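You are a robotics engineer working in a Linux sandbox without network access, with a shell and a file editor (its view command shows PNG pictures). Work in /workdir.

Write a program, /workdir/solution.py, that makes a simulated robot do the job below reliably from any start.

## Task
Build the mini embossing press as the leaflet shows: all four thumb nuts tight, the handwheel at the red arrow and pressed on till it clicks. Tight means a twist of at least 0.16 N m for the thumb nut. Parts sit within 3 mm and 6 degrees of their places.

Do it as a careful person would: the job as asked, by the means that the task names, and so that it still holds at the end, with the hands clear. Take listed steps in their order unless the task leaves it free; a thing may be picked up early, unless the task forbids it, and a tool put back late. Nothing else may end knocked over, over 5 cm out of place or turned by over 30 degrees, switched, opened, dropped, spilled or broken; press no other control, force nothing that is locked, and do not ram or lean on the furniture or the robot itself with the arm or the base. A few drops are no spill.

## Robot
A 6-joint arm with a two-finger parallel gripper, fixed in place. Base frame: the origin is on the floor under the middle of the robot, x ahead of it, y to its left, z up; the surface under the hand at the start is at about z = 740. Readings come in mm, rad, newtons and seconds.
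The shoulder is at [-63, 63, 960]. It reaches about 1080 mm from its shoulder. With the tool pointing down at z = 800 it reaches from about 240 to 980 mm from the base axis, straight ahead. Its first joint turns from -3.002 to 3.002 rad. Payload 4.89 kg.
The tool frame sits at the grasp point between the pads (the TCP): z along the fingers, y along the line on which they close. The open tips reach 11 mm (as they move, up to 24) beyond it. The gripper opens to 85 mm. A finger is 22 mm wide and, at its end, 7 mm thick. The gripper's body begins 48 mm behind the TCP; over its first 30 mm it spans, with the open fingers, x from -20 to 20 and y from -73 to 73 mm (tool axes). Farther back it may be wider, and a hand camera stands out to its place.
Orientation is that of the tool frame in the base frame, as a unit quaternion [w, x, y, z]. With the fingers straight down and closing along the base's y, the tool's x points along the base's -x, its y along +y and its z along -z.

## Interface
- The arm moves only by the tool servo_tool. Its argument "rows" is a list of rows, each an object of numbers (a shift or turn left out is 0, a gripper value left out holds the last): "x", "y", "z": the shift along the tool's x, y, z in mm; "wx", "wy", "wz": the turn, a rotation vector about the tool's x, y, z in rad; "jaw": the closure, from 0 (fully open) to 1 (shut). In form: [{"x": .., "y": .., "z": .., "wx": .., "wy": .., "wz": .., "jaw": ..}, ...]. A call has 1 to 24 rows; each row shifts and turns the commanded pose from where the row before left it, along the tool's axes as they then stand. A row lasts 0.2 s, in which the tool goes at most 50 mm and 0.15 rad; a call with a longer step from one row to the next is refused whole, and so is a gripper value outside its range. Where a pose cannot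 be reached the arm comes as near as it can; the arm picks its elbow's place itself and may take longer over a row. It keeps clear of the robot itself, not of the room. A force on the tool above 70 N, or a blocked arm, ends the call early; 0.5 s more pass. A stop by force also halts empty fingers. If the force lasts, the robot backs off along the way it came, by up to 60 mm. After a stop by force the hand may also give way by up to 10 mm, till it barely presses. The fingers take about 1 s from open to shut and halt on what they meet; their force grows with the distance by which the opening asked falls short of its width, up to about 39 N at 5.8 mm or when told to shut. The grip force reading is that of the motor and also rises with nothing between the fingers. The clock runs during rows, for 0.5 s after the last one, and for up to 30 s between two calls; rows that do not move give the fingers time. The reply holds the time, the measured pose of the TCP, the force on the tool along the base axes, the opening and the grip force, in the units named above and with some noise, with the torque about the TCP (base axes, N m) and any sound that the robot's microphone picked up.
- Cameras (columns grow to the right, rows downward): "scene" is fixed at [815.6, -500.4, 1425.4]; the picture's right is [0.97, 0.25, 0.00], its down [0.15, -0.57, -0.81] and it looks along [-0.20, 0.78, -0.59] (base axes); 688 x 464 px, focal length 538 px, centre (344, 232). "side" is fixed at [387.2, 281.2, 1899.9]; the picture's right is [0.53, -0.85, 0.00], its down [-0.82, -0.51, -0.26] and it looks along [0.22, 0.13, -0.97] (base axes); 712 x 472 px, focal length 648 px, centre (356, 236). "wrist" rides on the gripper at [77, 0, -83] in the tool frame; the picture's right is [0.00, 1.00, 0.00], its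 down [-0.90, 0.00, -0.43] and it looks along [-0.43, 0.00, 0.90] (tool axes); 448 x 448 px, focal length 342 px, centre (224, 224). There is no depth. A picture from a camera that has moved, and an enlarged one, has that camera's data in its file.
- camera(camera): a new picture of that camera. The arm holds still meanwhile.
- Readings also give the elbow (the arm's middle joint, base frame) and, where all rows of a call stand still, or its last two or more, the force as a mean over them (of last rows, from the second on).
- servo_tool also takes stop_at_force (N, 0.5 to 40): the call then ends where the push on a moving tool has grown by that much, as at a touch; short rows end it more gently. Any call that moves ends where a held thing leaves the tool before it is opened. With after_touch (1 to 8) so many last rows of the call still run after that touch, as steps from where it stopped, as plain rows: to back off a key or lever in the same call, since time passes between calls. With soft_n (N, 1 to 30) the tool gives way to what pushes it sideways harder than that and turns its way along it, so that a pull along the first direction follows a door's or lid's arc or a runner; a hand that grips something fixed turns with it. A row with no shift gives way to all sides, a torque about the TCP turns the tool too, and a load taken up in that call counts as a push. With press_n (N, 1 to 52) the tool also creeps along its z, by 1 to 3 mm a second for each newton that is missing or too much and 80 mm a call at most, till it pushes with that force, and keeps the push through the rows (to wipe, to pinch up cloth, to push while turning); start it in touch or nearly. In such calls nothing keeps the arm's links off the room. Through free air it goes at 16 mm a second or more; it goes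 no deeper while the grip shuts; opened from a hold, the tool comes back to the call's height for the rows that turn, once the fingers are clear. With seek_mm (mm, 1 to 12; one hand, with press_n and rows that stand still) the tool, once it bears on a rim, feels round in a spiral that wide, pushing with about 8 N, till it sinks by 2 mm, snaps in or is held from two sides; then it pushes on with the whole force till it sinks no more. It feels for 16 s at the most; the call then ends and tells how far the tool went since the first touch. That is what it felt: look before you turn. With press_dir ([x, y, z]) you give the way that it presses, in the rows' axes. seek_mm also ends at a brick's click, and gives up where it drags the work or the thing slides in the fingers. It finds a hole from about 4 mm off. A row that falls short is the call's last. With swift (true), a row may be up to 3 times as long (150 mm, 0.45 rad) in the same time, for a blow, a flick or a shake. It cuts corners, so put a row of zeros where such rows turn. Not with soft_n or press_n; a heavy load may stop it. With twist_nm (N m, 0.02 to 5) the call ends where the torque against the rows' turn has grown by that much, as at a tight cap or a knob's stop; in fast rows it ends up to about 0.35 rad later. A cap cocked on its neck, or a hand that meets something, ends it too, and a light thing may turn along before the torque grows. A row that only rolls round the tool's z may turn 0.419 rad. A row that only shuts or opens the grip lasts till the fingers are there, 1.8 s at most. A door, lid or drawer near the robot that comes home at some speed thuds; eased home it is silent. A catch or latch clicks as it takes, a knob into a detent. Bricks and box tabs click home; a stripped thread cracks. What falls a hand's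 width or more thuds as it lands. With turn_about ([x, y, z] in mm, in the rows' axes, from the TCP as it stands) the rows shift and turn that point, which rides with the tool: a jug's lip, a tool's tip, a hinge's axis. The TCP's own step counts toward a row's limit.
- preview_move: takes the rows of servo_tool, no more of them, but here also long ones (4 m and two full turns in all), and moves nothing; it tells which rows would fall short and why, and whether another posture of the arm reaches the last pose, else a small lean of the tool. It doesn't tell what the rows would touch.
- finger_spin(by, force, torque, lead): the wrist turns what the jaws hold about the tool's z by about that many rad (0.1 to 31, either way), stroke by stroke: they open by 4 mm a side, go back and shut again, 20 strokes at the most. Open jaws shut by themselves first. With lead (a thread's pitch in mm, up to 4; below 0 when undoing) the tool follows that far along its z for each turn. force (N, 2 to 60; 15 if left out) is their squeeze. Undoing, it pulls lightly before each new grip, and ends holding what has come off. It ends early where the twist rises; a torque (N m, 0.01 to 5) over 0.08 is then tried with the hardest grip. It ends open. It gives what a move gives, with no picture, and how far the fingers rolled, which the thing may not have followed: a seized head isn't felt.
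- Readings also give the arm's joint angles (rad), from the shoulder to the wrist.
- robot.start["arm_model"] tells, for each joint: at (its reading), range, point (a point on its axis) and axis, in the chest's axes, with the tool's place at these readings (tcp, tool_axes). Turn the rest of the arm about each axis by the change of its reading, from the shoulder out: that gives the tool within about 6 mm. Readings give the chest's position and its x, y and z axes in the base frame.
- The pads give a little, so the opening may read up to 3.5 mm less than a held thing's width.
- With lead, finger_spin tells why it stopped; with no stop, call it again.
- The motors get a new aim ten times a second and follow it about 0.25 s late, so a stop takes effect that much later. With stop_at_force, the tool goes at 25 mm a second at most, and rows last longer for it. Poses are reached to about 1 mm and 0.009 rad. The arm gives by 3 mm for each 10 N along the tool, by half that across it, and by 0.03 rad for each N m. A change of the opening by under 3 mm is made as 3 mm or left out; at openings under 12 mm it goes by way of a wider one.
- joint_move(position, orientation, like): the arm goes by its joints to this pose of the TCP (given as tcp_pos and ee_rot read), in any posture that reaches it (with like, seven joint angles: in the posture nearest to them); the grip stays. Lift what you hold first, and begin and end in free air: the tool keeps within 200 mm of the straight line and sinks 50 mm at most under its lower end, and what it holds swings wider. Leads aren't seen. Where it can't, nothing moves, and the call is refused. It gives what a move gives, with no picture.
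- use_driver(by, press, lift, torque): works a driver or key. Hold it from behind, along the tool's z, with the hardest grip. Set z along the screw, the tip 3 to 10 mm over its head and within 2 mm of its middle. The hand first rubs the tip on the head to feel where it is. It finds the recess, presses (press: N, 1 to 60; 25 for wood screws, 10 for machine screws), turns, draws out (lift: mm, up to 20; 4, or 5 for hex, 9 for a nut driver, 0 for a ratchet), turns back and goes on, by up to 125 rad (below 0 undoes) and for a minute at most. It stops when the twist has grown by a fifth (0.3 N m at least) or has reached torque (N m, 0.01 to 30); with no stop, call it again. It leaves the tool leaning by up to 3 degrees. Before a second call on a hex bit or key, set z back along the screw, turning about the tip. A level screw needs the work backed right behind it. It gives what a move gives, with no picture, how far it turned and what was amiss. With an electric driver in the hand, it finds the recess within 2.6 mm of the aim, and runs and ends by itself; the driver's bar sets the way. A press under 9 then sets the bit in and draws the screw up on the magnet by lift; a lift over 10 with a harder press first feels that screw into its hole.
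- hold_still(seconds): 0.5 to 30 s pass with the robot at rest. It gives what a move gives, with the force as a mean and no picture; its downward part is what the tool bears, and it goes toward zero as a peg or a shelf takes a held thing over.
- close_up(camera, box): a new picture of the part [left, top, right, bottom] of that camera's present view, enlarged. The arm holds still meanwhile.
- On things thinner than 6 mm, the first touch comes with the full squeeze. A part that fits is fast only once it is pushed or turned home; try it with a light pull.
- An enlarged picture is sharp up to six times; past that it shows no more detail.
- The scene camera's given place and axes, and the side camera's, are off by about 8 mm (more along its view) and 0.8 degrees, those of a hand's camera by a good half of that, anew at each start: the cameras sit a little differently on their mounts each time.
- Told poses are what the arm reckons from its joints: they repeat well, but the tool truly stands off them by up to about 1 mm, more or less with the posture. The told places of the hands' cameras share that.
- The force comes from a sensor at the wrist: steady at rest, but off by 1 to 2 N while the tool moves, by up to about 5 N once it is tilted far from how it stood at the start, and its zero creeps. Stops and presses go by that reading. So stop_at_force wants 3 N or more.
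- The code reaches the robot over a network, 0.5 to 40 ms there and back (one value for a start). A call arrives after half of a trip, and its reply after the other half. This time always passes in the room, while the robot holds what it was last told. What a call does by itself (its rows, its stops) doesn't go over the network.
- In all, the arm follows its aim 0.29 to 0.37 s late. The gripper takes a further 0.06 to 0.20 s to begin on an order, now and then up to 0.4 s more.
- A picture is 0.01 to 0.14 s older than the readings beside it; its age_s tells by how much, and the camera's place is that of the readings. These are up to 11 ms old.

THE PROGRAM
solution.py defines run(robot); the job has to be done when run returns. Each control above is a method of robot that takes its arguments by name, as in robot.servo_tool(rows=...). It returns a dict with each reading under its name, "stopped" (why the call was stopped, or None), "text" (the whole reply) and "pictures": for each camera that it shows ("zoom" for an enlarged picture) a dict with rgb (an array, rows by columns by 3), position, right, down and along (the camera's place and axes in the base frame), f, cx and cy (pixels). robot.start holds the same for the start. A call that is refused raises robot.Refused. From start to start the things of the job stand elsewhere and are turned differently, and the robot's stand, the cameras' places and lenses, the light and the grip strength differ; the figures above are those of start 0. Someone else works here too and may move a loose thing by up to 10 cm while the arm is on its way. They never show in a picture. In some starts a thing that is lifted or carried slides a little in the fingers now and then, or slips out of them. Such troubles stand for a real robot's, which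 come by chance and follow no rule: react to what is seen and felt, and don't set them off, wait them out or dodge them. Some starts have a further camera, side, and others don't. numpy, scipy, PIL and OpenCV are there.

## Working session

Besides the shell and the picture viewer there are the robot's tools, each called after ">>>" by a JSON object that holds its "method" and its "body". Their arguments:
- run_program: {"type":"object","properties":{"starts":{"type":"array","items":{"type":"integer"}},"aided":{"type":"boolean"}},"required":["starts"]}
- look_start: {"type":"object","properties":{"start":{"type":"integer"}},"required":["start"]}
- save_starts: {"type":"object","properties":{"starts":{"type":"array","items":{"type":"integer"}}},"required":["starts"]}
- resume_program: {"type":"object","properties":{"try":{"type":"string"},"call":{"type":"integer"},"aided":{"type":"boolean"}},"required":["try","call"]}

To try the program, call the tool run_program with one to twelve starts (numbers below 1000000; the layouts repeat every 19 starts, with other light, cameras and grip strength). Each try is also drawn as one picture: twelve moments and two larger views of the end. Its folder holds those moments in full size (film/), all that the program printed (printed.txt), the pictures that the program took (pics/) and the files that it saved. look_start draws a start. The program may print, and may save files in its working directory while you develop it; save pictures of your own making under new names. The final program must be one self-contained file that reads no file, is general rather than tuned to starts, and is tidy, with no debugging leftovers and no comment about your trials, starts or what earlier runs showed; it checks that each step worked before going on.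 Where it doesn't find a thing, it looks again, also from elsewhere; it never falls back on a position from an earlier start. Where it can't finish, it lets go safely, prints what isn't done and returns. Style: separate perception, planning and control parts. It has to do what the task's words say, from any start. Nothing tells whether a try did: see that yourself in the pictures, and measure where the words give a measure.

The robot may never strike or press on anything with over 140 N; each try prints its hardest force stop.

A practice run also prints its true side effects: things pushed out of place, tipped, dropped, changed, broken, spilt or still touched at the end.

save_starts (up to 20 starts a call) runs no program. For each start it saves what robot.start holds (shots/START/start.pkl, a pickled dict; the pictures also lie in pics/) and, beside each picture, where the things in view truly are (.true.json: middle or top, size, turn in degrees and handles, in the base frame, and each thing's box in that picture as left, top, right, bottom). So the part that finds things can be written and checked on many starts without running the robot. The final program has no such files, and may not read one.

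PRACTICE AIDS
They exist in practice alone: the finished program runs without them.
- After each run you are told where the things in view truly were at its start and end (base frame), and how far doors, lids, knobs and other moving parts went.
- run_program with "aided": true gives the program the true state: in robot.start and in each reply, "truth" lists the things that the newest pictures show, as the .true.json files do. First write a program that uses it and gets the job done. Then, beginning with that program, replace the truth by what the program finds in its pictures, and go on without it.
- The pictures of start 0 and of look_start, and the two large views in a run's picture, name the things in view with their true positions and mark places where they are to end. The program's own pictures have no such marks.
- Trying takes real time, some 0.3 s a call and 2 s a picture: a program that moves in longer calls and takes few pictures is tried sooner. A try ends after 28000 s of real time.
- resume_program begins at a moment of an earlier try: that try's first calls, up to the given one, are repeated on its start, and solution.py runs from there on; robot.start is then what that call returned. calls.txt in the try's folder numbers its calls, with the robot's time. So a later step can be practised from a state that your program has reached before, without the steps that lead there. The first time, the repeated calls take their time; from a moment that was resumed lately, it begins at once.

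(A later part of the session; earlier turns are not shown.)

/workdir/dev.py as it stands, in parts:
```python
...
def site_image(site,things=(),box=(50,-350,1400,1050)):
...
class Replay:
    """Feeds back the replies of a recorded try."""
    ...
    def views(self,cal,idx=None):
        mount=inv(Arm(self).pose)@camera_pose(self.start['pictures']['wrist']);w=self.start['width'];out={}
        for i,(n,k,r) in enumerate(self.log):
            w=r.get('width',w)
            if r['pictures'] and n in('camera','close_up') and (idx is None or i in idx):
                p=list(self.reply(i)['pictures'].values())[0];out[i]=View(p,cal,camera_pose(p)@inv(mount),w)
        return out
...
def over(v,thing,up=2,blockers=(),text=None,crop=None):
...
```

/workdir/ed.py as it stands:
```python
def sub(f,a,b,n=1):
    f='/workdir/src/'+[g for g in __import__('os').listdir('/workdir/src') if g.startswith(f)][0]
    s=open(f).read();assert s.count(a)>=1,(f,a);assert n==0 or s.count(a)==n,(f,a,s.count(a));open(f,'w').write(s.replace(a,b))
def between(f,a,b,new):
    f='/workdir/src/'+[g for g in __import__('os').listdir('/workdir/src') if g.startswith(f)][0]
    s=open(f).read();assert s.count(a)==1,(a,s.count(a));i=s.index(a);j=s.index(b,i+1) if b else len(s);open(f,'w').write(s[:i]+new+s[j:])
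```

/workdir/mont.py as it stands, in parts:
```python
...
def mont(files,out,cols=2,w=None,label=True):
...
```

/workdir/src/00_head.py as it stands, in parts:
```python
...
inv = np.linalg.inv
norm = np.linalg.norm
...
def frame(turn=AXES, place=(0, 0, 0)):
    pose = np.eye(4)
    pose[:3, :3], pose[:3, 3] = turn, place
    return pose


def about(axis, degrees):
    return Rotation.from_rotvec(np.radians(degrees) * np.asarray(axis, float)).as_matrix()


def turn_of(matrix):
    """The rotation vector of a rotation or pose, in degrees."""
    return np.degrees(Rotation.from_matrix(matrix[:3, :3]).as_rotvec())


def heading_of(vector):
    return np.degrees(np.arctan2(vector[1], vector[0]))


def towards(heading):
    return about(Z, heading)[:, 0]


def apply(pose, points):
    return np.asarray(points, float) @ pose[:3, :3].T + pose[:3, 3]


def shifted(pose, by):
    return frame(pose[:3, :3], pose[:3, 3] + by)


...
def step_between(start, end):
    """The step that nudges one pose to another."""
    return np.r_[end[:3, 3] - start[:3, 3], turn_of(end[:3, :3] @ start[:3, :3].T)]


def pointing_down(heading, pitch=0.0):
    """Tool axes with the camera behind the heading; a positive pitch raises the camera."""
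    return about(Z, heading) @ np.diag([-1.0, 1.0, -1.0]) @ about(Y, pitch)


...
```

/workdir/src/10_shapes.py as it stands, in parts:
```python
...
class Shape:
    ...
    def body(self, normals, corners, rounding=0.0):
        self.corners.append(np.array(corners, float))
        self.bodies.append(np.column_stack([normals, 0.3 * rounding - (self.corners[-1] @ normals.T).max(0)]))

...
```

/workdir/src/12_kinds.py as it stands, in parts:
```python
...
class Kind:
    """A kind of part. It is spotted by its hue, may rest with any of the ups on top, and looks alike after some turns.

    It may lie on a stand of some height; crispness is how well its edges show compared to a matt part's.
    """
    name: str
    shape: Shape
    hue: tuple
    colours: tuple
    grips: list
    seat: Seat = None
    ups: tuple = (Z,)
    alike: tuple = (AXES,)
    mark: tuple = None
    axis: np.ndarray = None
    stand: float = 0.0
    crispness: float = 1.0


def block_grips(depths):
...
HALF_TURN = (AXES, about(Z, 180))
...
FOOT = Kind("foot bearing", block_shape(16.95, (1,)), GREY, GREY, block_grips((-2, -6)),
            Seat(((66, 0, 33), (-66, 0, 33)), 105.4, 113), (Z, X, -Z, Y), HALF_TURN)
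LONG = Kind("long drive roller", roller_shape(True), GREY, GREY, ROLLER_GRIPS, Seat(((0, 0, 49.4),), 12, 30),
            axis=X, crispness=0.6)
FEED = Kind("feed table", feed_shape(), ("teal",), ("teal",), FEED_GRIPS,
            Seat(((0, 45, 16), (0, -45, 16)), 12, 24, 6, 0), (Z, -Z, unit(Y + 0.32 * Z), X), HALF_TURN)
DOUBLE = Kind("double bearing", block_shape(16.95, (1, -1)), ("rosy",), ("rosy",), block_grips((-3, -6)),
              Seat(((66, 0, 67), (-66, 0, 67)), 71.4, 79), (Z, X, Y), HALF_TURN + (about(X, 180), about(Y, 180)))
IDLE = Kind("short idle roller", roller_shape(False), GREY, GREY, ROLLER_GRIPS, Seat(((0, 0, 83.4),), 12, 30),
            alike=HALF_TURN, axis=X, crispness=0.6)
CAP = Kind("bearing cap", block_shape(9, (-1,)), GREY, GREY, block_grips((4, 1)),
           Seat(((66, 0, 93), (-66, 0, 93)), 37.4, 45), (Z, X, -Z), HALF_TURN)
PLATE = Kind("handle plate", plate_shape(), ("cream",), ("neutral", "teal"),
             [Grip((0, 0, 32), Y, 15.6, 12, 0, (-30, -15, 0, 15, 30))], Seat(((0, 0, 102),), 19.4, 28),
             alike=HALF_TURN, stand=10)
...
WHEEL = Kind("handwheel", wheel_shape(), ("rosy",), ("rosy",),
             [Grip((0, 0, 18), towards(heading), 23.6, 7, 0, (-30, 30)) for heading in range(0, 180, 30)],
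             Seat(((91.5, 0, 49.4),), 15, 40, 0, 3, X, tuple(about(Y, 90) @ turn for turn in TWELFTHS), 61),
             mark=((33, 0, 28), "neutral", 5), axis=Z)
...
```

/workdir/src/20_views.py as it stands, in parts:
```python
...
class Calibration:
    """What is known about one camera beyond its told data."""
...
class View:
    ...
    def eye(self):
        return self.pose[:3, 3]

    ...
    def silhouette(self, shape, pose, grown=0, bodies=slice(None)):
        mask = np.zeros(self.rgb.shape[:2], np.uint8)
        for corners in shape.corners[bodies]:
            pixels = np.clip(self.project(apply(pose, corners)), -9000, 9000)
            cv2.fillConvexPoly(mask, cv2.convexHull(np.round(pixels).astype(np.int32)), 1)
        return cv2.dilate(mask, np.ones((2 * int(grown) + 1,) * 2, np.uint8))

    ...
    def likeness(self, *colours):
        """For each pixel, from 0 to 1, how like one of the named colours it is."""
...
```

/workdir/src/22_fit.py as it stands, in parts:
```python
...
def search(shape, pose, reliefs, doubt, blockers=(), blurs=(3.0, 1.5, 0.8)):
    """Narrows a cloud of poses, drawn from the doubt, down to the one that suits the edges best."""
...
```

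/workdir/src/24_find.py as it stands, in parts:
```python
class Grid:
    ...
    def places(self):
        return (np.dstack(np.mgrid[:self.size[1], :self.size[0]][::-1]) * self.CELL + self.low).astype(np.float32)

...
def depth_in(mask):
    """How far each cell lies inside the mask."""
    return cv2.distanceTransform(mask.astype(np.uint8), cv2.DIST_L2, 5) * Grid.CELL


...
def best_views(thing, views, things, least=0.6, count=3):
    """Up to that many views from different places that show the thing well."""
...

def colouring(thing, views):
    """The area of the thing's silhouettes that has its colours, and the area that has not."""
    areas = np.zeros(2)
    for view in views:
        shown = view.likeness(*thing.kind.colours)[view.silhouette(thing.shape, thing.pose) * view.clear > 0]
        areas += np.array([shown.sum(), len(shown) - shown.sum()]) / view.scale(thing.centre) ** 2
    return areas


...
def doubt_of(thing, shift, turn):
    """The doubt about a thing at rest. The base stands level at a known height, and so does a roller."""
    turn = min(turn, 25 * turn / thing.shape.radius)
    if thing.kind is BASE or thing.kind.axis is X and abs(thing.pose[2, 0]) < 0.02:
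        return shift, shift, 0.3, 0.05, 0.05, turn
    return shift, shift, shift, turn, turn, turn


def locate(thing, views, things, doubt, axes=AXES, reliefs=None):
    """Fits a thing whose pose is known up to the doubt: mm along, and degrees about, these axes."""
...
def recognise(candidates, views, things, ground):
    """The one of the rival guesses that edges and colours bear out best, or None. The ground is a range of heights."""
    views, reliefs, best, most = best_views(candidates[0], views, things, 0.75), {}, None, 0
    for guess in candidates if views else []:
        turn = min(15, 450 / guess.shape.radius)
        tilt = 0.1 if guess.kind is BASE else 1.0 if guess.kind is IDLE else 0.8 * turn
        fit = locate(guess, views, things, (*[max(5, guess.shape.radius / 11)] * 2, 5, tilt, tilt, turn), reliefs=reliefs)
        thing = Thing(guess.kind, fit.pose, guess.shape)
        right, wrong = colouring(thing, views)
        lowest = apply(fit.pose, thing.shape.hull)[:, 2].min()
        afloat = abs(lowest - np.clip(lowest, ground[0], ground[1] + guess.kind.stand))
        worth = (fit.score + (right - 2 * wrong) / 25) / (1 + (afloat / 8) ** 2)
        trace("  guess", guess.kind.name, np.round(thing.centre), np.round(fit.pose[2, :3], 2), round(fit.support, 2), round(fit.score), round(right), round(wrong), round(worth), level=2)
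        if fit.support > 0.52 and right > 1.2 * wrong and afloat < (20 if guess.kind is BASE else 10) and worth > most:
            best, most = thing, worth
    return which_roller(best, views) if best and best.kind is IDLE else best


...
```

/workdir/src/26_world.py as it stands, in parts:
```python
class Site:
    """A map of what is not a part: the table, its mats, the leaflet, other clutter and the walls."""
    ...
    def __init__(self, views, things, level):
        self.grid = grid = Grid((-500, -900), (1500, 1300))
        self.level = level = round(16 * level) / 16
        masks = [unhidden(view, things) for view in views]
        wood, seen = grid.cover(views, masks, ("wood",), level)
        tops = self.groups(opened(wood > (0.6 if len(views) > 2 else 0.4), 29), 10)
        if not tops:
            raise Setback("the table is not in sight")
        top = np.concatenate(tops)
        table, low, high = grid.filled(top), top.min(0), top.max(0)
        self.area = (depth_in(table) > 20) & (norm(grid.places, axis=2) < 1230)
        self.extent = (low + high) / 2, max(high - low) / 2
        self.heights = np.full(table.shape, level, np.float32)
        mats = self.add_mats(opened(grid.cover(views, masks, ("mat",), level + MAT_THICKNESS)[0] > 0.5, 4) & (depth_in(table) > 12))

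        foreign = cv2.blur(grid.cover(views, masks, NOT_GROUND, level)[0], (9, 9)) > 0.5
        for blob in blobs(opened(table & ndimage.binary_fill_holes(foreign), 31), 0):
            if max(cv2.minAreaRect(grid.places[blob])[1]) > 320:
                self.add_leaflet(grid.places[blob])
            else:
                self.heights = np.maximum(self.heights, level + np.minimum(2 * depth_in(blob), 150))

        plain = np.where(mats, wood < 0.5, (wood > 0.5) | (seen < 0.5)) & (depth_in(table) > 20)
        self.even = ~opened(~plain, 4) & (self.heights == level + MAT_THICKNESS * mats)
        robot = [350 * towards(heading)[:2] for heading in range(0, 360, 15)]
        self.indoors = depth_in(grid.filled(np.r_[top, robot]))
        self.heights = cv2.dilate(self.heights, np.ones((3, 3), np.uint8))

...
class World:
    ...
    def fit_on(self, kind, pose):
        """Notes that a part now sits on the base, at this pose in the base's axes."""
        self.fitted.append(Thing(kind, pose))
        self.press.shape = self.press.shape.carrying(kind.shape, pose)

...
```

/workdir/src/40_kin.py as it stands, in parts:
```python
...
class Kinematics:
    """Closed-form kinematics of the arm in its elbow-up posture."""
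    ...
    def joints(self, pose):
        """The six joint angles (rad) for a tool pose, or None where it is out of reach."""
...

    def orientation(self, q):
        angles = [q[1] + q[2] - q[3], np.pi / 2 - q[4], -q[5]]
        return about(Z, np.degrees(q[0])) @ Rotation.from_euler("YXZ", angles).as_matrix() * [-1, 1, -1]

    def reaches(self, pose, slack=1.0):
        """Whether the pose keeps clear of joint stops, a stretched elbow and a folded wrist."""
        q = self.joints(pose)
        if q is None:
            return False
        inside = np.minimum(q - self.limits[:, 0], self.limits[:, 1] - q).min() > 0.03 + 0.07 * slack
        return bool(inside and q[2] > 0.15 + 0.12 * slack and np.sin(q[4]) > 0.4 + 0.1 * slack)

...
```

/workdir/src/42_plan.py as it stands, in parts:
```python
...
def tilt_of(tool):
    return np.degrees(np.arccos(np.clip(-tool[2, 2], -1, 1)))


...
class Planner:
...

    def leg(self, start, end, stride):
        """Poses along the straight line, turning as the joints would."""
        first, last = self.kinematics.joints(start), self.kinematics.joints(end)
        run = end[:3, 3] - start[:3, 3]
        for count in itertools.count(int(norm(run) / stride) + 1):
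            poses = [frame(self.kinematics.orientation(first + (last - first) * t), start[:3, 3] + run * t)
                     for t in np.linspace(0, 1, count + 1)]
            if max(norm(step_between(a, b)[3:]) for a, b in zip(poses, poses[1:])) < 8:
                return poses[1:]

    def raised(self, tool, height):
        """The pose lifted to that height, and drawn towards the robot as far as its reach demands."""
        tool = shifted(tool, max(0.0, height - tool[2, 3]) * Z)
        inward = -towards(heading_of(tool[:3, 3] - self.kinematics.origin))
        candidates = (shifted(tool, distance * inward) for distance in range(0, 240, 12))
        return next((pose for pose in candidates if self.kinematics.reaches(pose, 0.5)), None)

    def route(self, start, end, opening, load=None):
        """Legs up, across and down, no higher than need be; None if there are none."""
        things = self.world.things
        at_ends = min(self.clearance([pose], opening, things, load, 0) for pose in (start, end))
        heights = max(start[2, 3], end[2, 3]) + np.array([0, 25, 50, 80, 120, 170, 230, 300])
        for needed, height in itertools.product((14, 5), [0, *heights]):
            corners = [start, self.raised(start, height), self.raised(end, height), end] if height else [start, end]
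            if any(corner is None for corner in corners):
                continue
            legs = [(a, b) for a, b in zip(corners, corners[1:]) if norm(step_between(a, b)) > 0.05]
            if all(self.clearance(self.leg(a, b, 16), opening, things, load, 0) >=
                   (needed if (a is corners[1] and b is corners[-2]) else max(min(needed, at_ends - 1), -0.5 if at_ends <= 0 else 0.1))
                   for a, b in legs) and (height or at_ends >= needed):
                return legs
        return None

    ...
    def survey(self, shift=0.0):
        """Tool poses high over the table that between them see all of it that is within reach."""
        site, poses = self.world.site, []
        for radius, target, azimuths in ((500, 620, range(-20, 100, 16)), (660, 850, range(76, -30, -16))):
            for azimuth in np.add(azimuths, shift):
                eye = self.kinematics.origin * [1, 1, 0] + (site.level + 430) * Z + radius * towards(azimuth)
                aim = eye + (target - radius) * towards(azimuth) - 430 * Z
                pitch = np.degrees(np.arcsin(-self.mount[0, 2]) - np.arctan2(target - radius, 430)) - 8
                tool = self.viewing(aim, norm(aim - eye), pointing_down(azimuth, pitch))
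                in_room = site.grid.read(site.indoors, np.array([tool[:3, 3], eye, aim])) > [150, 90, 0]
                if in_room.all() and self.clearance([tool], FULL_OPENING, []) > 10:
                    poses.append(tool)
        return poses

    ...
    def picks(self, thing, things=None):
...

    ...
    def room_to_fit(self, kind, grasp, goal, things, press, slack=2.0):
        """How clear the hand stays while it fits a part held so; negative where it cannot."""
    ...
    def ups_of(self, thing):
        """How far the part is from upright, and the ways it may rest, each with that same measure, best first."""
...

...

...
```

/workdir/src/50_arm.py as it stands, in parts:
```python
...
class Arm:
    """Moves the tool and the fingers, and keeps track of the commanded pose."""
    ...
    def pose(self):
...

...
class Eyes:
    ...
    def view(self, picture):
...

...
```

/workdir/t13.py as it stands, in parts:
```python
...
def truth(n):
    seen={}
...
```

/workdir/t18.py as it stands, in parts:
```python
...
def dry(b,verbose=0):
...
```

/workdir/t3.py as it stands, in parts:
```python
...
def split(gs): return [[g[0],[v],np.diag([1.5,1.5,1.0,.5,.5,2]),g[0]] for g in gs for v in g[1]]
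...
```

View /workdir/v/a.png

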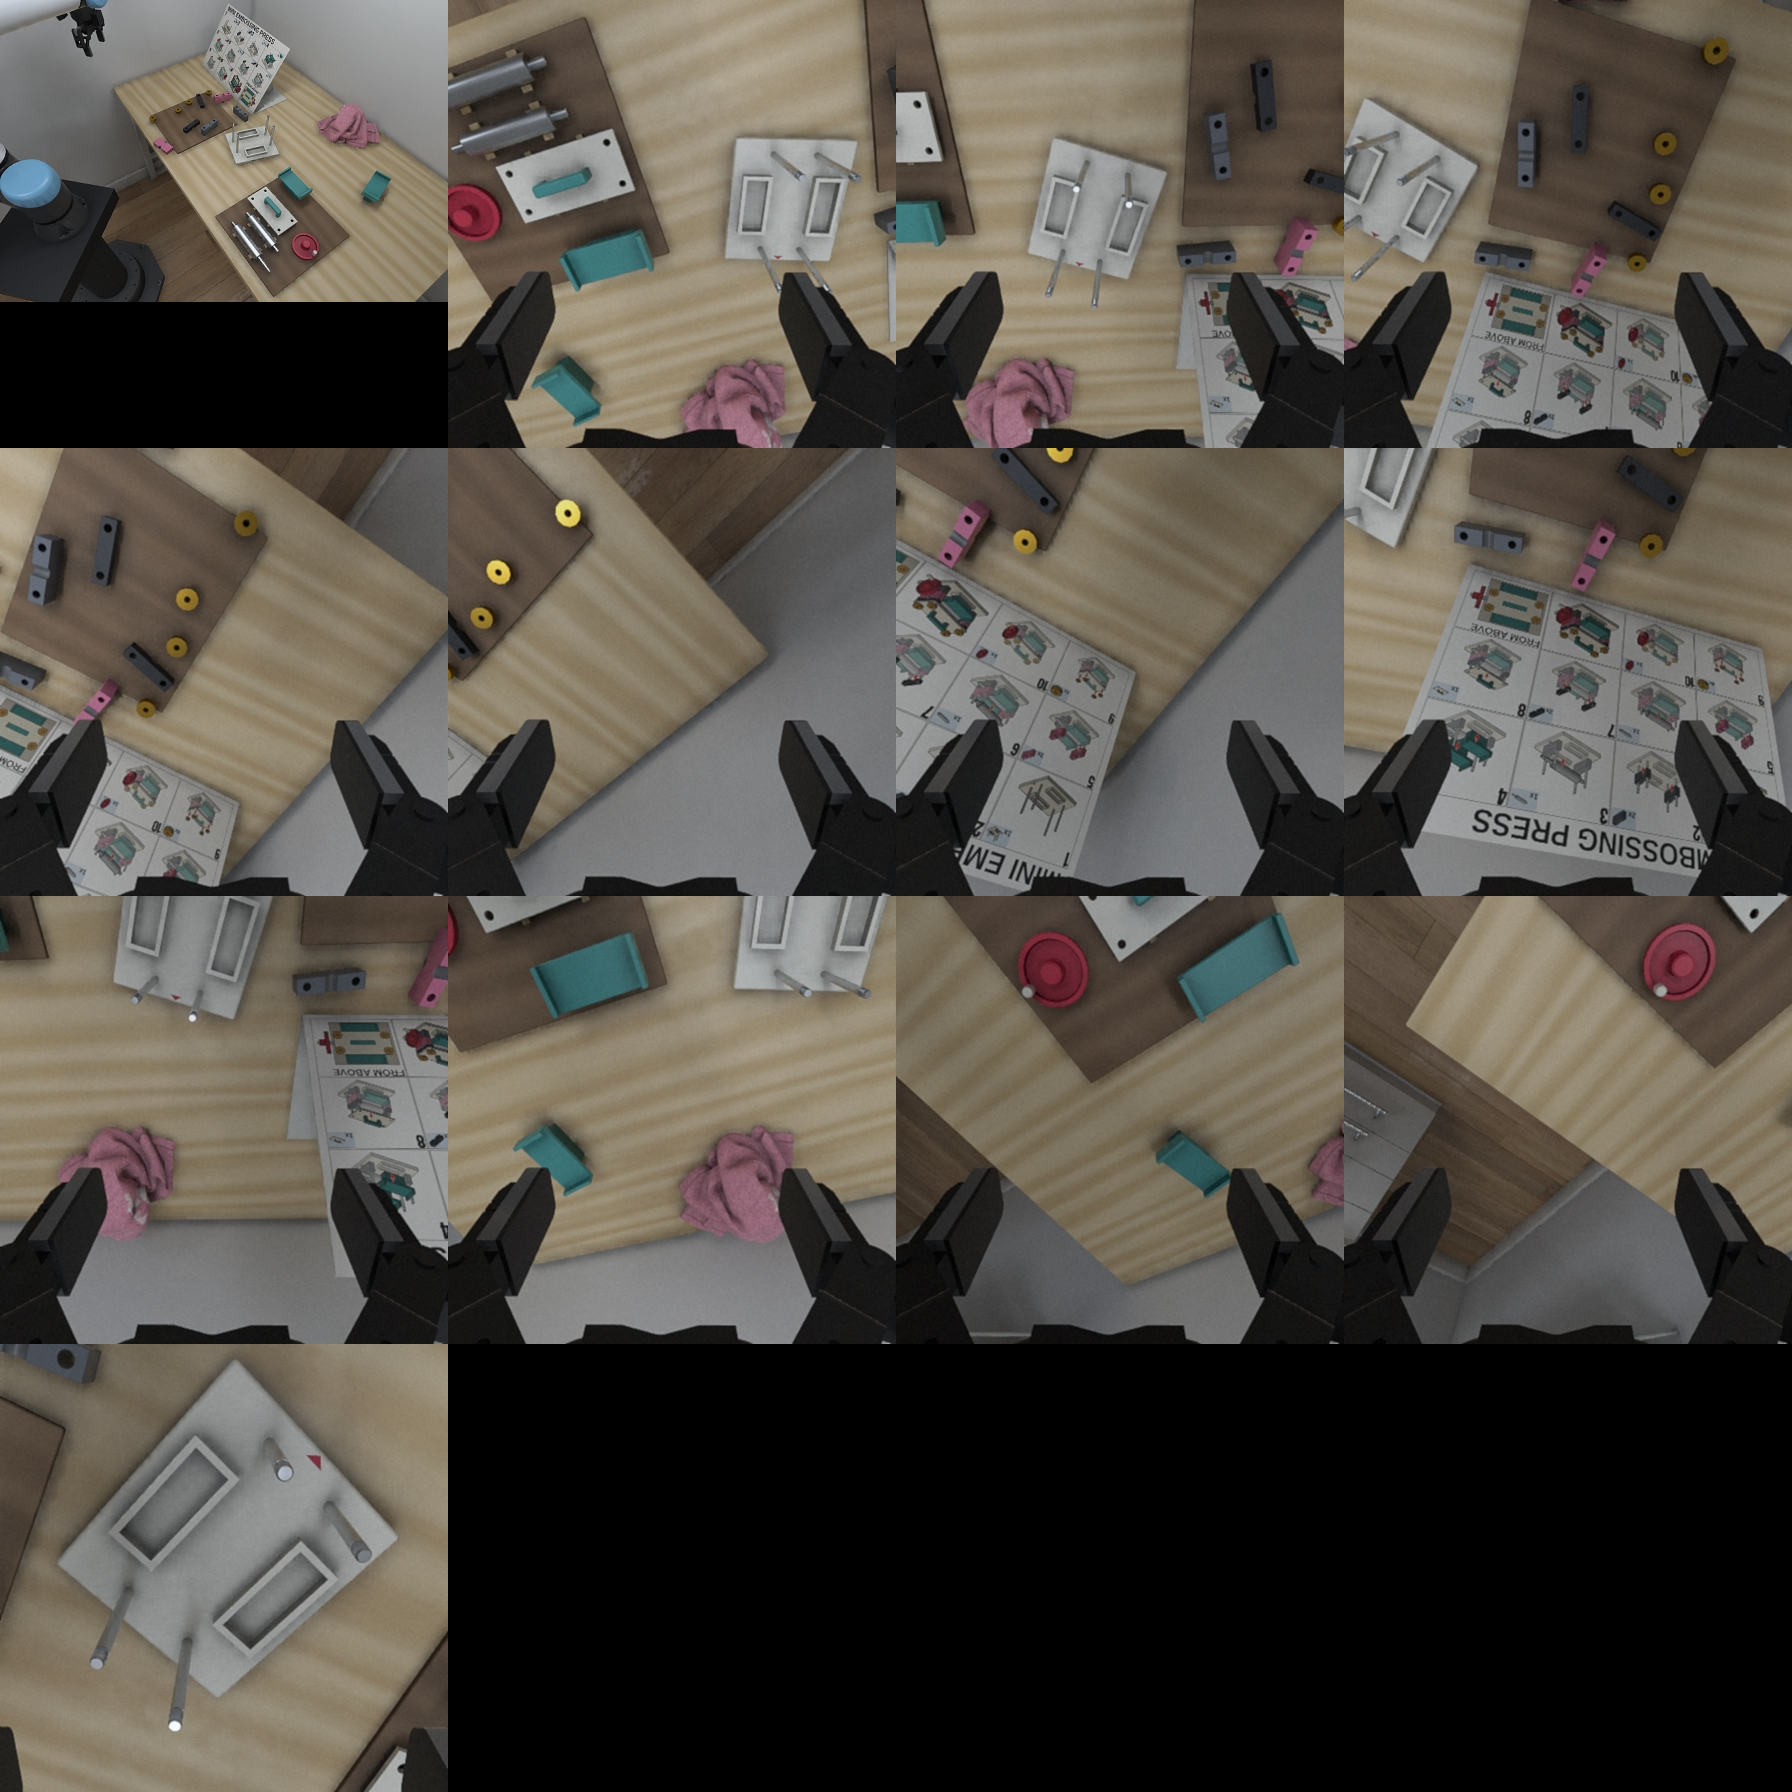

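```bash
cd /workdir; cat mkexp.py; cat > e2.py <<'E'
def run(robot):
    np.set_printoptions(suppress=True, linewidth=170, precision=2)
    arm = Arm(robot); K = Kinematics(robot.start)
    print(K.origin, K.limits.T)
    def rows(poses):
        out=[];a=arm.pose
        for p in poses:
            s=inv(a)@p; out.append(dict(zip(("x","y","z","wx","wy","wz"),map(float,np.r_[s[:3,3],np.radians(turn_of(s))])))); a=p
        return out
    import re
    for z in (760, 860, 1000, 1070, 1200):
        line=[]
        for az in (0, 30, 60, 90):
          for h in (0,):
            at=lambda r: frame(pointing_down(az+h), np.r_[K.origin[:2]+r*towards(az)[:2], z])
            radii=list(range(520,240,-15))
            try:
                t=robot.preview_move(rows=rows([at(r) for r in radii]))["text"]
            except robot.Refused as e:
                t=str(e)
            m=re.search(r"row (\d+)[^a-z]*([^;]*)",t)
            if m:
                r=radii[int(m.group(1))-1]; q=K.joints(at(r))
                line.append(f"az{az}: {r} {m.group(2)[:32]} q{q[1:3] if q is not None else None}")
            else: line.append(f"az{az}: "+t[:50])
        print(z," | ".join(line))
    print(t[:600])
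E
python mkexp.py e2.py
```

```text
# mkexp.py file : solution.py = library + experiment
import glob,sys
parts=[open(f).read().strip('\n') for f in sorted(glob.glob('/workdir/src/[0-9]*.py'))]
open('/workdir/solution.py','w').write('\n\n\n'.join(parts)+'\n'+open(sys.argv[1]).read()+'\nimport sys\nif not hasattr(sys,"_x"): pass\n')
```

>>> {"method": "run_program", "body": {"starts": [3]}}

```text
start 3: the program ran to its end; ended at 0 s after 20 calls; force stops 0; side effects: none; picture: runs/023_start3/film.png
truly, at the start (base frame, mm): press base middle [571.0, 442.0, 801.0], turned 27.0 degrees; foot bearing middle [397.0, 486.0, 765.0], turned 147.0 degrees; foot bearing middle [505.0, 594.0, 757.0], turned -130.0 degrees; double bearing middle [242.0, 370.0, 749.0], turned -118.0 degrees; double bearing middle [412.0, 670.0, 762.0], turned 125.0 degrees; bearing cap middle [323.0, 484.0, 757.0], turned -31.0 degrees; bearing cap middle [322.0, 636.0, 757.0], turned -151.0 degrees; long drive roller middle [620.0, 41.0, 763.0], turned 45.0 degrees; short idle roller middle [650.0, 92.0, 763.0], turned 45.0 degrees; feed table middle [736.0, 265.0, 779.0], turned -45.0 degrees; feed table middle [1001.0, 309.0, 771.0], turned -119.0 degrees; handle plate middle [673.0, 173.0, 776.0], turned -45.0 degrees; thumb nut middle [158.0, 494.0, 755.0], turned 34.0 degrees; thumb nut middle [246.0, 560.0, 755.0], turned -159.0 degrees; thumb nut middle [277.0, 617.0, 755.0], turned -135.0 degrees; thumb nut middle [347.0, 695.0, 755.0], turned 82.0 degrees
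truly, at the end (base frame, mm): press base middle [571.0, 442.0, 801.0], turned 27.0 degrees; foot bearing middle [397.0, 486.0, 765.0], turned 147.0 degrees; foot bearing middle [505.0, 594.0, 757.0], turned -130.0 degrees; double bearing middle [242.0, 370.0, 749.0], turned -118.0 degrees; double bearing middle [412.0, 670.0, 762.0], turned 125.0 degrees; bearing cap middle [323.0, 484.0, 757.0], turned -31.0 degrees; bearing cap middle [322.0, 636.0, 757.0], turned -151.0 degrees; long drive roller middle [620.0, 41.0, 763.0], turned 45.0 degrees; short idle roller middle [650.0, 92.0, 763.0], turned 45.0 degrees; feed table middle [736.0, 265.0, 779.0], turned -45.0 degrees; feed table middle [1001.0, 309.0, 771.0], turned -119.0 degrees; handle plate middle [673.0, 173.0, 776.0], turned -45.0 degrees; thumb nut middle [158.0, 494.0, 755.0], turned 34.0 degrees; thumb nut middle [246.0, 560.0, 755.0], turned -159.0 degrees; thumb nut middle [277.0, 617.0, 755.0], turned -135.0 degrees; thumb nut middle [347.0, 695.0, 755.0], turned 82.0 degrees
[ 60.1  -0.1 960. ] [[-2.97 -1.66  0.03 -1.15 -2.97 -3.05]
 [ 2.97  1.95  2.86  4.76  2.97  3.05]]
760 az0: 265 row 18: the arm would meet the r q[0.09 2.82] | az30: 265 row 18: the arm would meet the r q[0.09 2.82] | az60: 265 row 18: the arm would meet the r q[0.09 2.82] | az90: 265 row 18: the arm would meet the r q[0.09 2.82]
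860 az0: 520 row 1: the arm would meet the ro q[0.28 2.04] | az30: every row is in reach | az60: every row is in reach | az90: 295 row 16: the arm would meet the r q[-0.3   2.61]
1000 az0: 520 row 1: the arm would meet the ro q[0.09 1.85] | az30: every row is in reach | az60: 340 row 13: the arm would meet the r q[-0.4   2.25] | az90: 370 row 11: the arm would meet the r q[-0.3  2.2]
1070 az0: 520 row 1: the arm would meet the ro q[0.04 1.72] | az30: every row is in reach | az60: 370 row 11: the arm would meet the r q[-0.35  2.04] | az90: 385 row 10: the arm would meet the r q[-0.3   2.01]
1200 az0: 520 row 1: the arm would meet the ro q[0.03 1.39] | az30: every row is in reach | az60: 355 row 12: the arm would meet the r q[-0.37  1.72] | az90: 385 row 10: the arm would meet the r q[-0.3   1.67]
would fall short: row 10, 11, 12, 13, 14, 15, 16, 17, 18, 19 (row 10: the arm would meet the robot's body; short by 8.0 mm and 0.0 rad; another posture of the arm reaches the last pose)
```

```bash
cd /workdir; python - <<'E'
from t13 import *
for n in range(19):
    T=truth(n);P=np.array([t['centre'] for t in T])-[60,0,0];r=norm(P[:,:2],axis=1);a=np.degrees(np.arctan2(P[:,1],P[:,0]))
    print(n,len(T),np.sort(r)[:3].round(),np.sort(r)[-2:].round(),a.min().round(),a.max().round())
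E
```

```text
0 16 [497. 604. 615.] [ 830. 1038.] 3.0 61.0
1 16 [619. 631. 649.] [893. 993.] 13.0 71.0
2 16 [470. 528. 546.] [854. 972.] -2.0 60.0
3 16 [412. 504. 551.] [757. 990.] 4.0 79.0
4 16 [480. 493. 517.] [788. 959.] 8.0 83.0
5 16 [536. 543. 568.] [814. 914.] 11.0 78.0
6 16 [448. 521. 576.] [ 829. 1010.] 3.0 64.0
7 16 [508. 593. 607.] [865. 973.] 7.0 67.0
8 16 [529. 535. 576.] [ 851. 1010.] 6.0 71.0
9 16 [651. 676. 709.] [ 996. 1024.] 15.0 72.0
10 16 [458. 527. 541.] [794. 937.] 5.0 75.0
11 16 [568. 643. 682.] [919. 982.] 9.0 68.0
12 16 [497. 537. 577.] [837. 896.] 12.0 78.0
13 16 [554. 644. 663.] [ 913. 1064.] 9.0 65.0
14 16 [477. 487. 541.] [799. 971.] 4.0 80.0
15 16 [526. 599. 599.] [855. 953.] 5.0 69.0
16 16 [486. 489. 517.] [813. 904.] 4.0 67.0
17 16 [460. 532. 540.] [821. 949.] 1.0 65.0
18 16 [569. 586. 593.] [ 852. 1061.] 10.0 75.0
```

```bash
cd /workdir; cat > t19.py <<'E'
from t13 import *
ims=[]
for run in sys.argv[1:]:
    b,r=at(run,70);n=int(run.split('start')[1]);T=truth(n);vs=list(r.views(b.eyes.calibration).values())
    vs=[v for v in vs if v.focal<400 and v.eye[2]>1150]
    for t in b.world.loose:
        k=min(T,key=lambda k:norm(t.centre-k['centre']))
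        if t.kind is not WHEEL and norm(t.centre-k['centre'])>15:
            bv=best_views(t,vs,b.world.things,.75);f=locate(t,bv,b.world.things,doubt_of(t,1,3))
            print(run,t.kind.name,t.centre,t.pose[2,:3],round(f.support,2),colouring(t,bv),len(bv))
            ims+=[over(v,t,4,crop=70) for v in bv[:2]]
mont(ims,'v/a.png',4,300)
E
python t19.py 022_start0 022_start6 022_start8
```

```text
022_start0 bearing cap [505.59 886.59 756.27] [0.83 0.07 0.55] 0.66 [1442.8   104.11] 1
022_start6 bearing cap [ 508.41 1018.23  754.88] [0.98 0.04 0.19] 0.58 [1388.64   62.57] 1
022_start8 bearing cap [484.38 882.37 757.69] [ 0.96  0.02 -0.28] 0.57 [5968.74  485.28] 3
```

View /workdir/v/a.png

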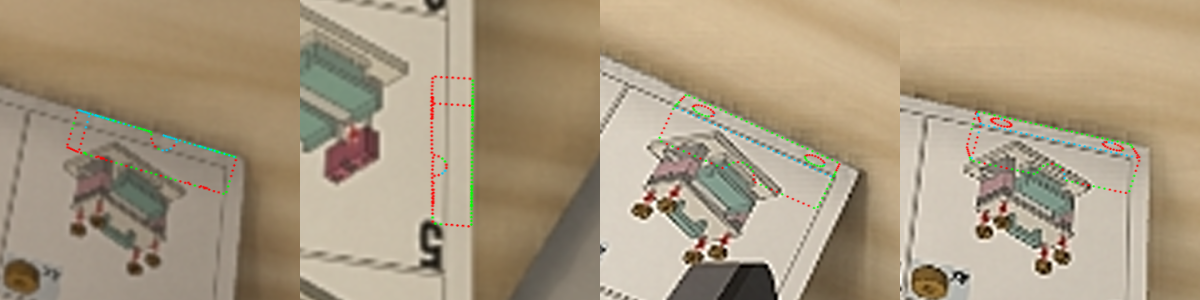

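```bash
cd /workdir; cat > t20.py <<'E'
from t13 import *
for run in sys.argv[1:]:
    b,r=at(run,70);n=int(run.split('start')[1]);T=truth(n);vs=list(r.views(b.eyes.calibration).values())
    vs=[v for v in vs if v.focal<400 and v.eye[2]>1150];out=[]
    for t in b.world.loose:
        if t.kind in (FOOT,CAP):
            k=min(T,key=lambda k:norm(t.centre-k['centre']))
            bv=best_views(t,vs,b.world.things,.75)
            d=[(v.likeness('dark')[v.silhouette(t.shape,t.pose)*v.clear>0].mean()/v.likeness('neutral')[v.silhouette(t.shape,t.pose)*v.clear>0].mean()) for v in bv]
            out.append(('FALSE' if norm(t.centre-k['centre'])>15 else t.kind.name[0])+str(np.round(d,1)))
    print(run,*out)
E
python t20.py $(cd runs; ls -d 022*)
```

```text
022_start0 f[1.  0.6 1. ] f[0.6 1.  1. ] b[1. 1. 1.] b[1. 1. 1.] FALSE[0.]
022_start1 f[1. 1. 1.] f[0.9 1.  1. ] b[1. 1. 1.] b[1. 1.]
022_start10 f[0.3 1.  0.8] f[0.6 1. ] b[1. 1. 1.] b[1. 1. 1.]
022_start3 f[1.  0.8 1. ] f[0.7 1.  0.9] b[1. 1. 1.] b[1. 1. 1.]
022_start5 f[1.  1.  0.9] f[1.  0.9 1. ] b[1. 1. 1.] b[1. 1. 1.]
022_start6 f[1.  0.6 1. ] f[0.6 1.  0.9] FALSE[0.] b[1.] b[1. 1. 1.]
022_start7 f[0.6 1.  1. ] f[1.  0.6 1. ] b[1. 1. 1.] b[1. 1. 1.]
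022_start8 f[0.8 1.  0.8] f[1.  0.7 1. ] b[1. 1. 1.] b[1. 1. 1.] FALSE[0.  0.1 0.1]
022_start9 f[1.  0.9 1. ] f[0.9 1.  0.8] b[1. 1. 1.] b[1. 1. 1.]
```

```bash
cd /workdir; python - <<'E'
from ed import *
sub('40','''        """Whether the pose keeps clear of joint stops, a stretched elbow and a folded wrist."""''','''        """Whether the pose keeps clear of joint stops, a stretched elbow, a folded wrist and the robot's body."""''')
sub('40','''return bool(inside and q[2] > 0.15 + 0.12 * slack and np.sin(q[4]) > 0.4 + 0.1 * slack)''','''return bool(inside and q[1] > 0.04 * slack - 0.25 and q[2] > 0.15 + 0.12 * slack and np.sin(q[4]) > 0.4 + 0.1 * slack)''')
between('42','    def leg(self','    def route(self','''    def leg(self, start, end, stride):
        """Poses on an even sweep round the robot from one pose to the other, turning as the joints would."""
        kinematics = self.kinematics
        first, last = (np.r_[kinematics.joints(pose), kinematics.polar(pose)] for pose in (start, end))
        for count in itertools.count(int(norm(end[:3, 3] - start[:3, 3]) / stride) + 1):
            poses = [frame(kinematics.orientation(q), kinematics.origin + radius * towards(heading) + height * Z)
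                     for *q, radius, heading, height in np.linspace(first, last, count + 1)]
            steps = np.array([step_between(a, b) for a, b in zip(poses, poses[1:])])
            if norm(steps[:, :3], axis=1).max() <= stride and norm(steps[:, 3:], axis=1).max() < 8:
                return poses[1:]

    def raised(self, tool, height):
        """The pose lifted to that height, and drawn in or out as far as the arm's reach demands."""
        tool = shifted(tool, max(0.0, height - tool[2, 3]) * Z)
        outward = towards(self.kinematics.polar(tool)[1])
        candidates = (shifted(tool, distance * outward) for distance in sorted(range(-240, 200, 12), key=abs))
        return next((pose for pose in candidates if self.kinematics.reaches(pose, 0.5)), None)

''')
sub('40','''    def orientation(self, q):''','''    def polar(self, pose):
        """The pose's radius, heading and height as seen from the first joint."""
        place = pose[:3, 3] - self.origin
        return norm(place[:2]), heading_of(place), place[2]

    def orientation(self, q):''')
sub('42','(500, 620, range(-20, 100, 16))','(490, 565, range(-20, 100, 16))')
sub('26','(depth_in(table) > 20) & (norm','(depth_in(table) > 10) & (norm')
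sub('12','''    It may lie on a stand of some height; crispness is how well its edges show compared to a matt part's.''','''    It may lie on a stand of some height; crispness is how well its edges show compared to a matt part's.
    Some of it must show the tint.''')
sub('12','''    crispness: float = 1.0
''','''    crispness: float = 1.0
    tint: tuple = None
''')
sub('12','105.4, 113), (Z, X, -Z, Y), HALF_TURN)','105.4, 113), (Z, X, -Z, Y), HALF_TURN, tint=("dark",))')
sub('12','37.4, 45), (Z, X, -Z), HALF_TURN)','37.4, 45), (Z, X, -Z), HALF_TURN, tint=("dark",))')
sub('24','''def colouring(thing, views):
    """The area of the thing's silhouettes that has its colours, and the area that has not."""''','''def colouring(thing, views, colours):
    """The area of the thing's silhouettes that has these colours, and the area that has not."""''')
sub('24','view.likeness(*thing.kind.colours)[view.silh','view.likeness(*colours)[view.silh')
sub('24','''        right, wrong = colouring(thing, views)
''','''        right, wrong = colouring(thing, views, guess.kind.colours)
        if guess.kind.tint and colouring(thing, views, guess.kind.tint)[0] < 0.2 * right:
            continue
''')
E
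cat > t21.py <<'E'
from t18 import *
ims=[]
for run in sys.argv[2:]:
    b,r=at(run,70);n=int(run.split('start')[1]);w=b.world;T=truth(n)
    vs=[v for v in r.views(b.eyes.calibration).values() if v.focal<400 and v.eye[2]>1150 and v.rgb.shape[0]==448][:20]
    w.loose=[t for t in w.loose if t.kind is WHEEL or min(norm(t.centre-k['centre']) for k in T)<15]
    w.site=Site(vs,w.things,w.site.level)
    print(run,dry(b),flush=True)
E
(python t21.py p 022_start0 022_start1 022_start10 022_start5 > /tmp/a.txt 2>&1 &  python t21.py p 022_start6 022_start7 022_start8 022_start9 022_start3 > /tmp/b.txt 2>&1; wait); cat /tmp/a.txt /tmp/b.txt
```

```text
022_start0 base(0,0,150) 2s foot foot long feed feed25/25 doub >doubE44/45 doub >handa shor bearE6/0 bearE handa thum thum thum6/0 thum hand30/60 | 25s
022_start1 base(0,0,-50) 0s foot foot long feed >feed19/30 feed doub10/15 doub >handa shor bearE bearE16/0 handa thum26/0 thum thum6/0 thum4/0 hand30/60 | 26s
022_start10 foot6/0 foot11/0 long feed feed5/5 doub doub7/0 >handa shor bearE NOPLAN bearing cap [533.92 632.2  748.65] [ 0.02 -0.   -1.  ]
022_start5 base(0,0,-130) 2s foot foot long feed feed doub NOPLAN double bearing [416.24 732.15 749.12] [ 1.    0.   -0.03]
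022_start6 base(0,0,-70) 0s foot foot long feed >feed30/30 feed doub8/0 doub >handa shor bearE bearE handa thum thum thum thum hand30/60 | 30s
022_start7 base(-36,-12,-170) 3s foot foot long feed >feed21/25 feed doub doub >handa shor bearE bearE9/0 handa thum thum thum thum hand30/60 | 33s
022_start8 base(0,0,-110) 1s foot foot long feed feed25/25 doub6/0 doub >handa shor bearE15/0 bearE7/0 handa thum thum thum thum hand30/60 | 24s
022_start9 base(-84,-48,-80) 1s footE31/30 foot long feed >feed35/45 feed doub doub30/30 >handa shor bearE bearE handa thum thum thum thum7/0 hand30/60 | 27s
022_start3 base(0,0,-70) 1s foot foot STUCK long drive roller 0
```

```bash
cd /workdir; cat > t22.py <<'E'
from t18 import *
def setup(run):
    b,r=at(run,70);n=int(run.split('start')[1]);w=b.world;T=truth(n)
    vs=[v for v in r.views(b.eyes.calibration).values() if v.focal<400 and v.eye[2]>1150 and v.rgb.shape[0]==448][:20]
    w.loose=[t for t in w.loose if t.kind is WHEEL or min(norm(t.centre-k['centre']) for k in T)<15]
    w.site=Site(vs,w.things,w.site.level);return b,w,b.planner
if __name__=='__main__':
    b,w,p=setup('022_start0')
    t=[t for t in w.loose if t.kind is IDLE][0];pl=[t for t in w.loose if t.kind is PLATE][0]
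    print(t.centre,apply(inv(t.pose),pl.centre),len(p.picks(t)))
    w.loose=[x for x in w.loose if x.kind is not LONG]
    print([(k.opening,round(k.cost,1)) for k in p.picks(t)])
    for kind in (FOOT,LONG,FEED,DOUBLE):
        for pl_ in kind.seat.places: w.fit_on(kind,frame(AXES,pl_))
    for k in p.picks(t): print(k.grasp.hold[:3,3],[p.room_to_fit(IDLE,k.grasp,frame(a,IDLE.seat.places[0]),[],w.press) for a in IDLE.alike])
    ims=[site_image(w.site,w.things)]
    b,w,p=setup('022_start5')
    t=[t for t in w.loose if t.kind is DOUBLE and abs(t.pose[2,0])>.9][0]
    print([(round(tilt_of(k.tool)),k.grasp.width,k.opening,round(k.cost,1)) for k in p.picks(t)],p.ups_of(t))
    ims.append(site_image(w.site,w.things))
    mont(ims,'v/a.png',2)
E
python t22.py
```

```text
[780.52  88.76 761.76] [ 40.56 -73.06  14.61] 0
[]
[(2, 75.7, 85.2, np.float64(3.3)), (2, 75.7, 85.2, np.float64(3.3)), (13, 75.7, 85.2, np.float64(3.6)), (13, 75.7, 85.2, np.float64(3.6)), (2, 75.7, 85.2, np.float64(3.8)), (2, 75.7, 85.2, np.float64(3.8)), (13, 75.7, 85.2, np.float64(4.1)), (13, 75.7, 85.2, np.float64(4.1)), (17, 75.7, 85.2, np.float64(4.2)), (17, 75.7, 85.2, np.float64(4.2))] (np.float64(88.37018385287904), [(np.float64(0.0), array([ 0.,  0., -1.])), (np.float64(0.0), array([0., 0., 1.])), (np.float64(90.0), array([-1.,  0.,  0.])), (np.float64(90.0), array([ 0., -1.,  0.])), (np.float64(90.0), array([0., 1., 0.])), (np.float64(90.0), array([1., 0., 0.]))])
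```

View /workdir/v/a.png

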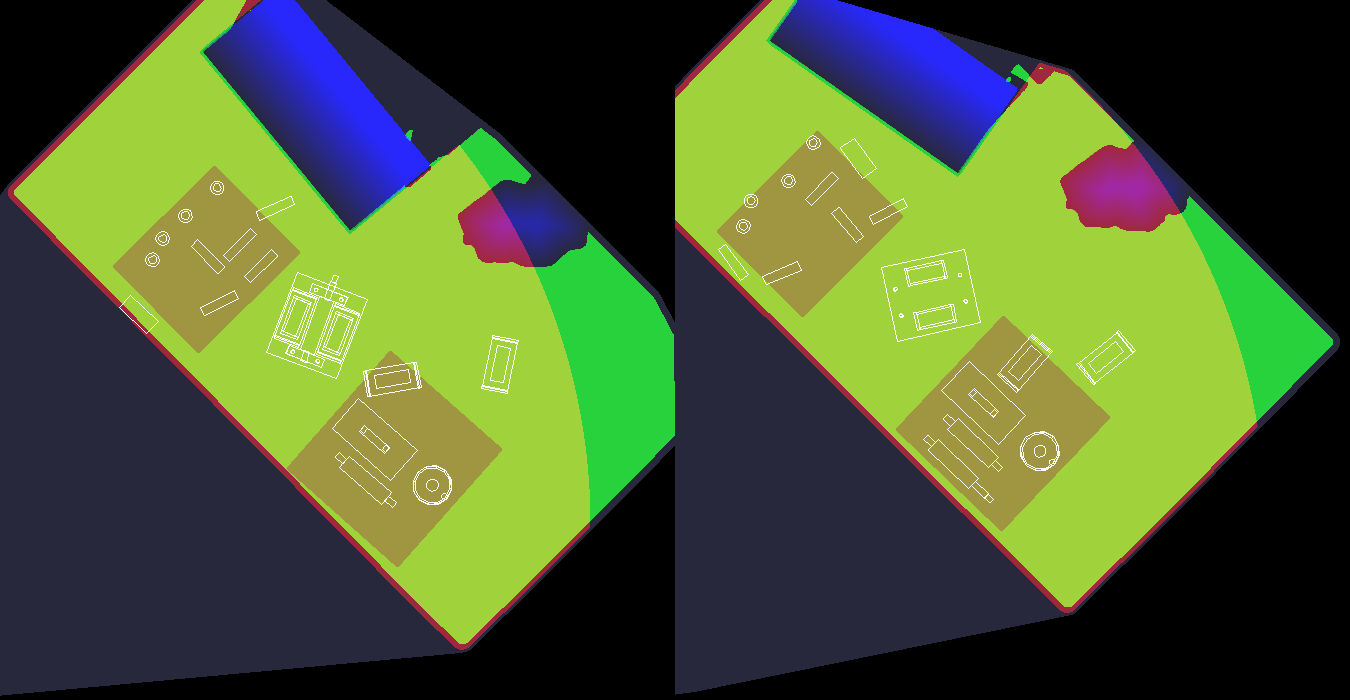

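```bash
cd /workdir; grep -a "tilt" runs/020_start2/printed.txt runs/020_start2/trace.txt 2>/dev/null | cut -c1-170 | sed 's/.*txt://'; python - <<'E'
from t22 import *
for n in range(0,19,3):
    T=truth(n);i=[t for t in T if 'idle' in t['name']][0];pl=[t for t in T if 'plate' in t['name']][0];lo=[t for t in T if 'long' in t['name']][0]
    key=[k for k in i if 'turn' in k][0]
    R=about(Z,i[key]);print(n,(np.array(pl['centre'])-i['centre'])@R,(np.array(lo['centre'])-i['centre'])@R,pl[key]-i[key])
r=Replay('020_start2');vs=r.views(Calibration())
E
```

```text
[73] foot bearing [615. 470. 764.] [-0.  0.  1.] tilt 30 w 75.7 85 cost 8.8 fit [66.  0. 33.]
[165] foot bearing [491. 335. 763.] [-0.  0.  1.] tilt 30 w 75.7 85 cost 9.1 fit [-66.   0.  33.]
[203] long drive roller [774. -24. 762.] [-0.  0.  1.] tilt 0 w 30 42 cost 1.2 fit [ 0.  0. 49.]
[237] feed table [890. 200. 777.] [-0.   -0.01  1.  ] tilt 0 w 51.9 70 cost 2.4 fit [ 0. 45. 16.]
[267] feed table [1025.  114.  777.] [-0. -0.  1.] tilt 15 w 51.9 70 cost 11.4 put [620. 192. 738.]
[290] feed table [620. 192. 769.] [ 0.01 -0.    1.  ] tilt 0 w 51.9 70 cost 2.7 fit [  0. -45.  16.]
[320] double bearing [526. 489. 763.] [0. 0. 1.] tilt 0 w 17.75 36 cost 1.3 fit [66.  0. 67.]
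[418] double bearing [620. 192. 755.] [ 0.01 -0.    1.  ] tilt 0 w 17.75 36 cost 1.3 fit [66.  0. 67.]
[451] double bearing [366. 356. 764.] [-0.  0.  1.] tilt 0 w 17.75 36 cost 1.4 fit [-66.   0.  67.]
[522] handle plate [826. 108. 775.] [ 0. -0.  1.] tilt 0 w 15.6 34 cost 10.6 put [620. 192. 738.]
[544] short idle roller [803.  27. 761.] [ 0. -0.  1.] tilt 0 w 30 48 cost 0.9 fit [ 0.  0. 83.]
[571] short idle roller [306. 667. 761.] [ 0. -0.  1.] tilt 0 w 30 48 cost 0.9 fit [ 0.  0. 83.]
[605] bearing cap [450. 469. 755.] [0.01 0.   1.  ] tilt 1 w 75.7 85 cost 3.2 fit [-66.   0.  93.]
[632] bearing cap [442. 580. 754.] [ 0.34 -0.02  0.94] tilt 20 w 75.7 85 cost 4.3 fit [66.  0. 93.]
[666] handle plate [620. 192. 757.] [-0. -0.  1.] tilt 0 w 15.6 34 cost 0.8 fit [  0.   0. 102.]
[693] thumb nut [555. 661. 746.] [ 0. -0.  1.] tilt 0 w 26.2 44 cost 0.9 fit [-66. -27. 116.]
[726] thumb nut [402. 549. 755.] [ 0.03 -0.02  1.  ] tilt 2 w 26.2 44 cost 0.9 fit [ 66. -27. 116.]
[762] thumb nut [355. 524. 754.] [ 0.03 -0.01  1.  ] tilt 2 w 26.2 44 cost 0.9 fit [-66.  27. 116.]
[798] thumb nut [327. 456. 755.] [0.01 0.03 1.  ] tilt 2 w 26.2 44 cost 1.0 fit [ 66.  27. 116.]
[834] handwheel [936.   9. 762.] [ 0. -0.  1.] tilt 30 w 23.6 42 cost 19.3 fit [92.  0. 49.]Traceback (most recent call last):
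  File "<stdin>", line 4, in <module>
IndexError: list index out of range
```

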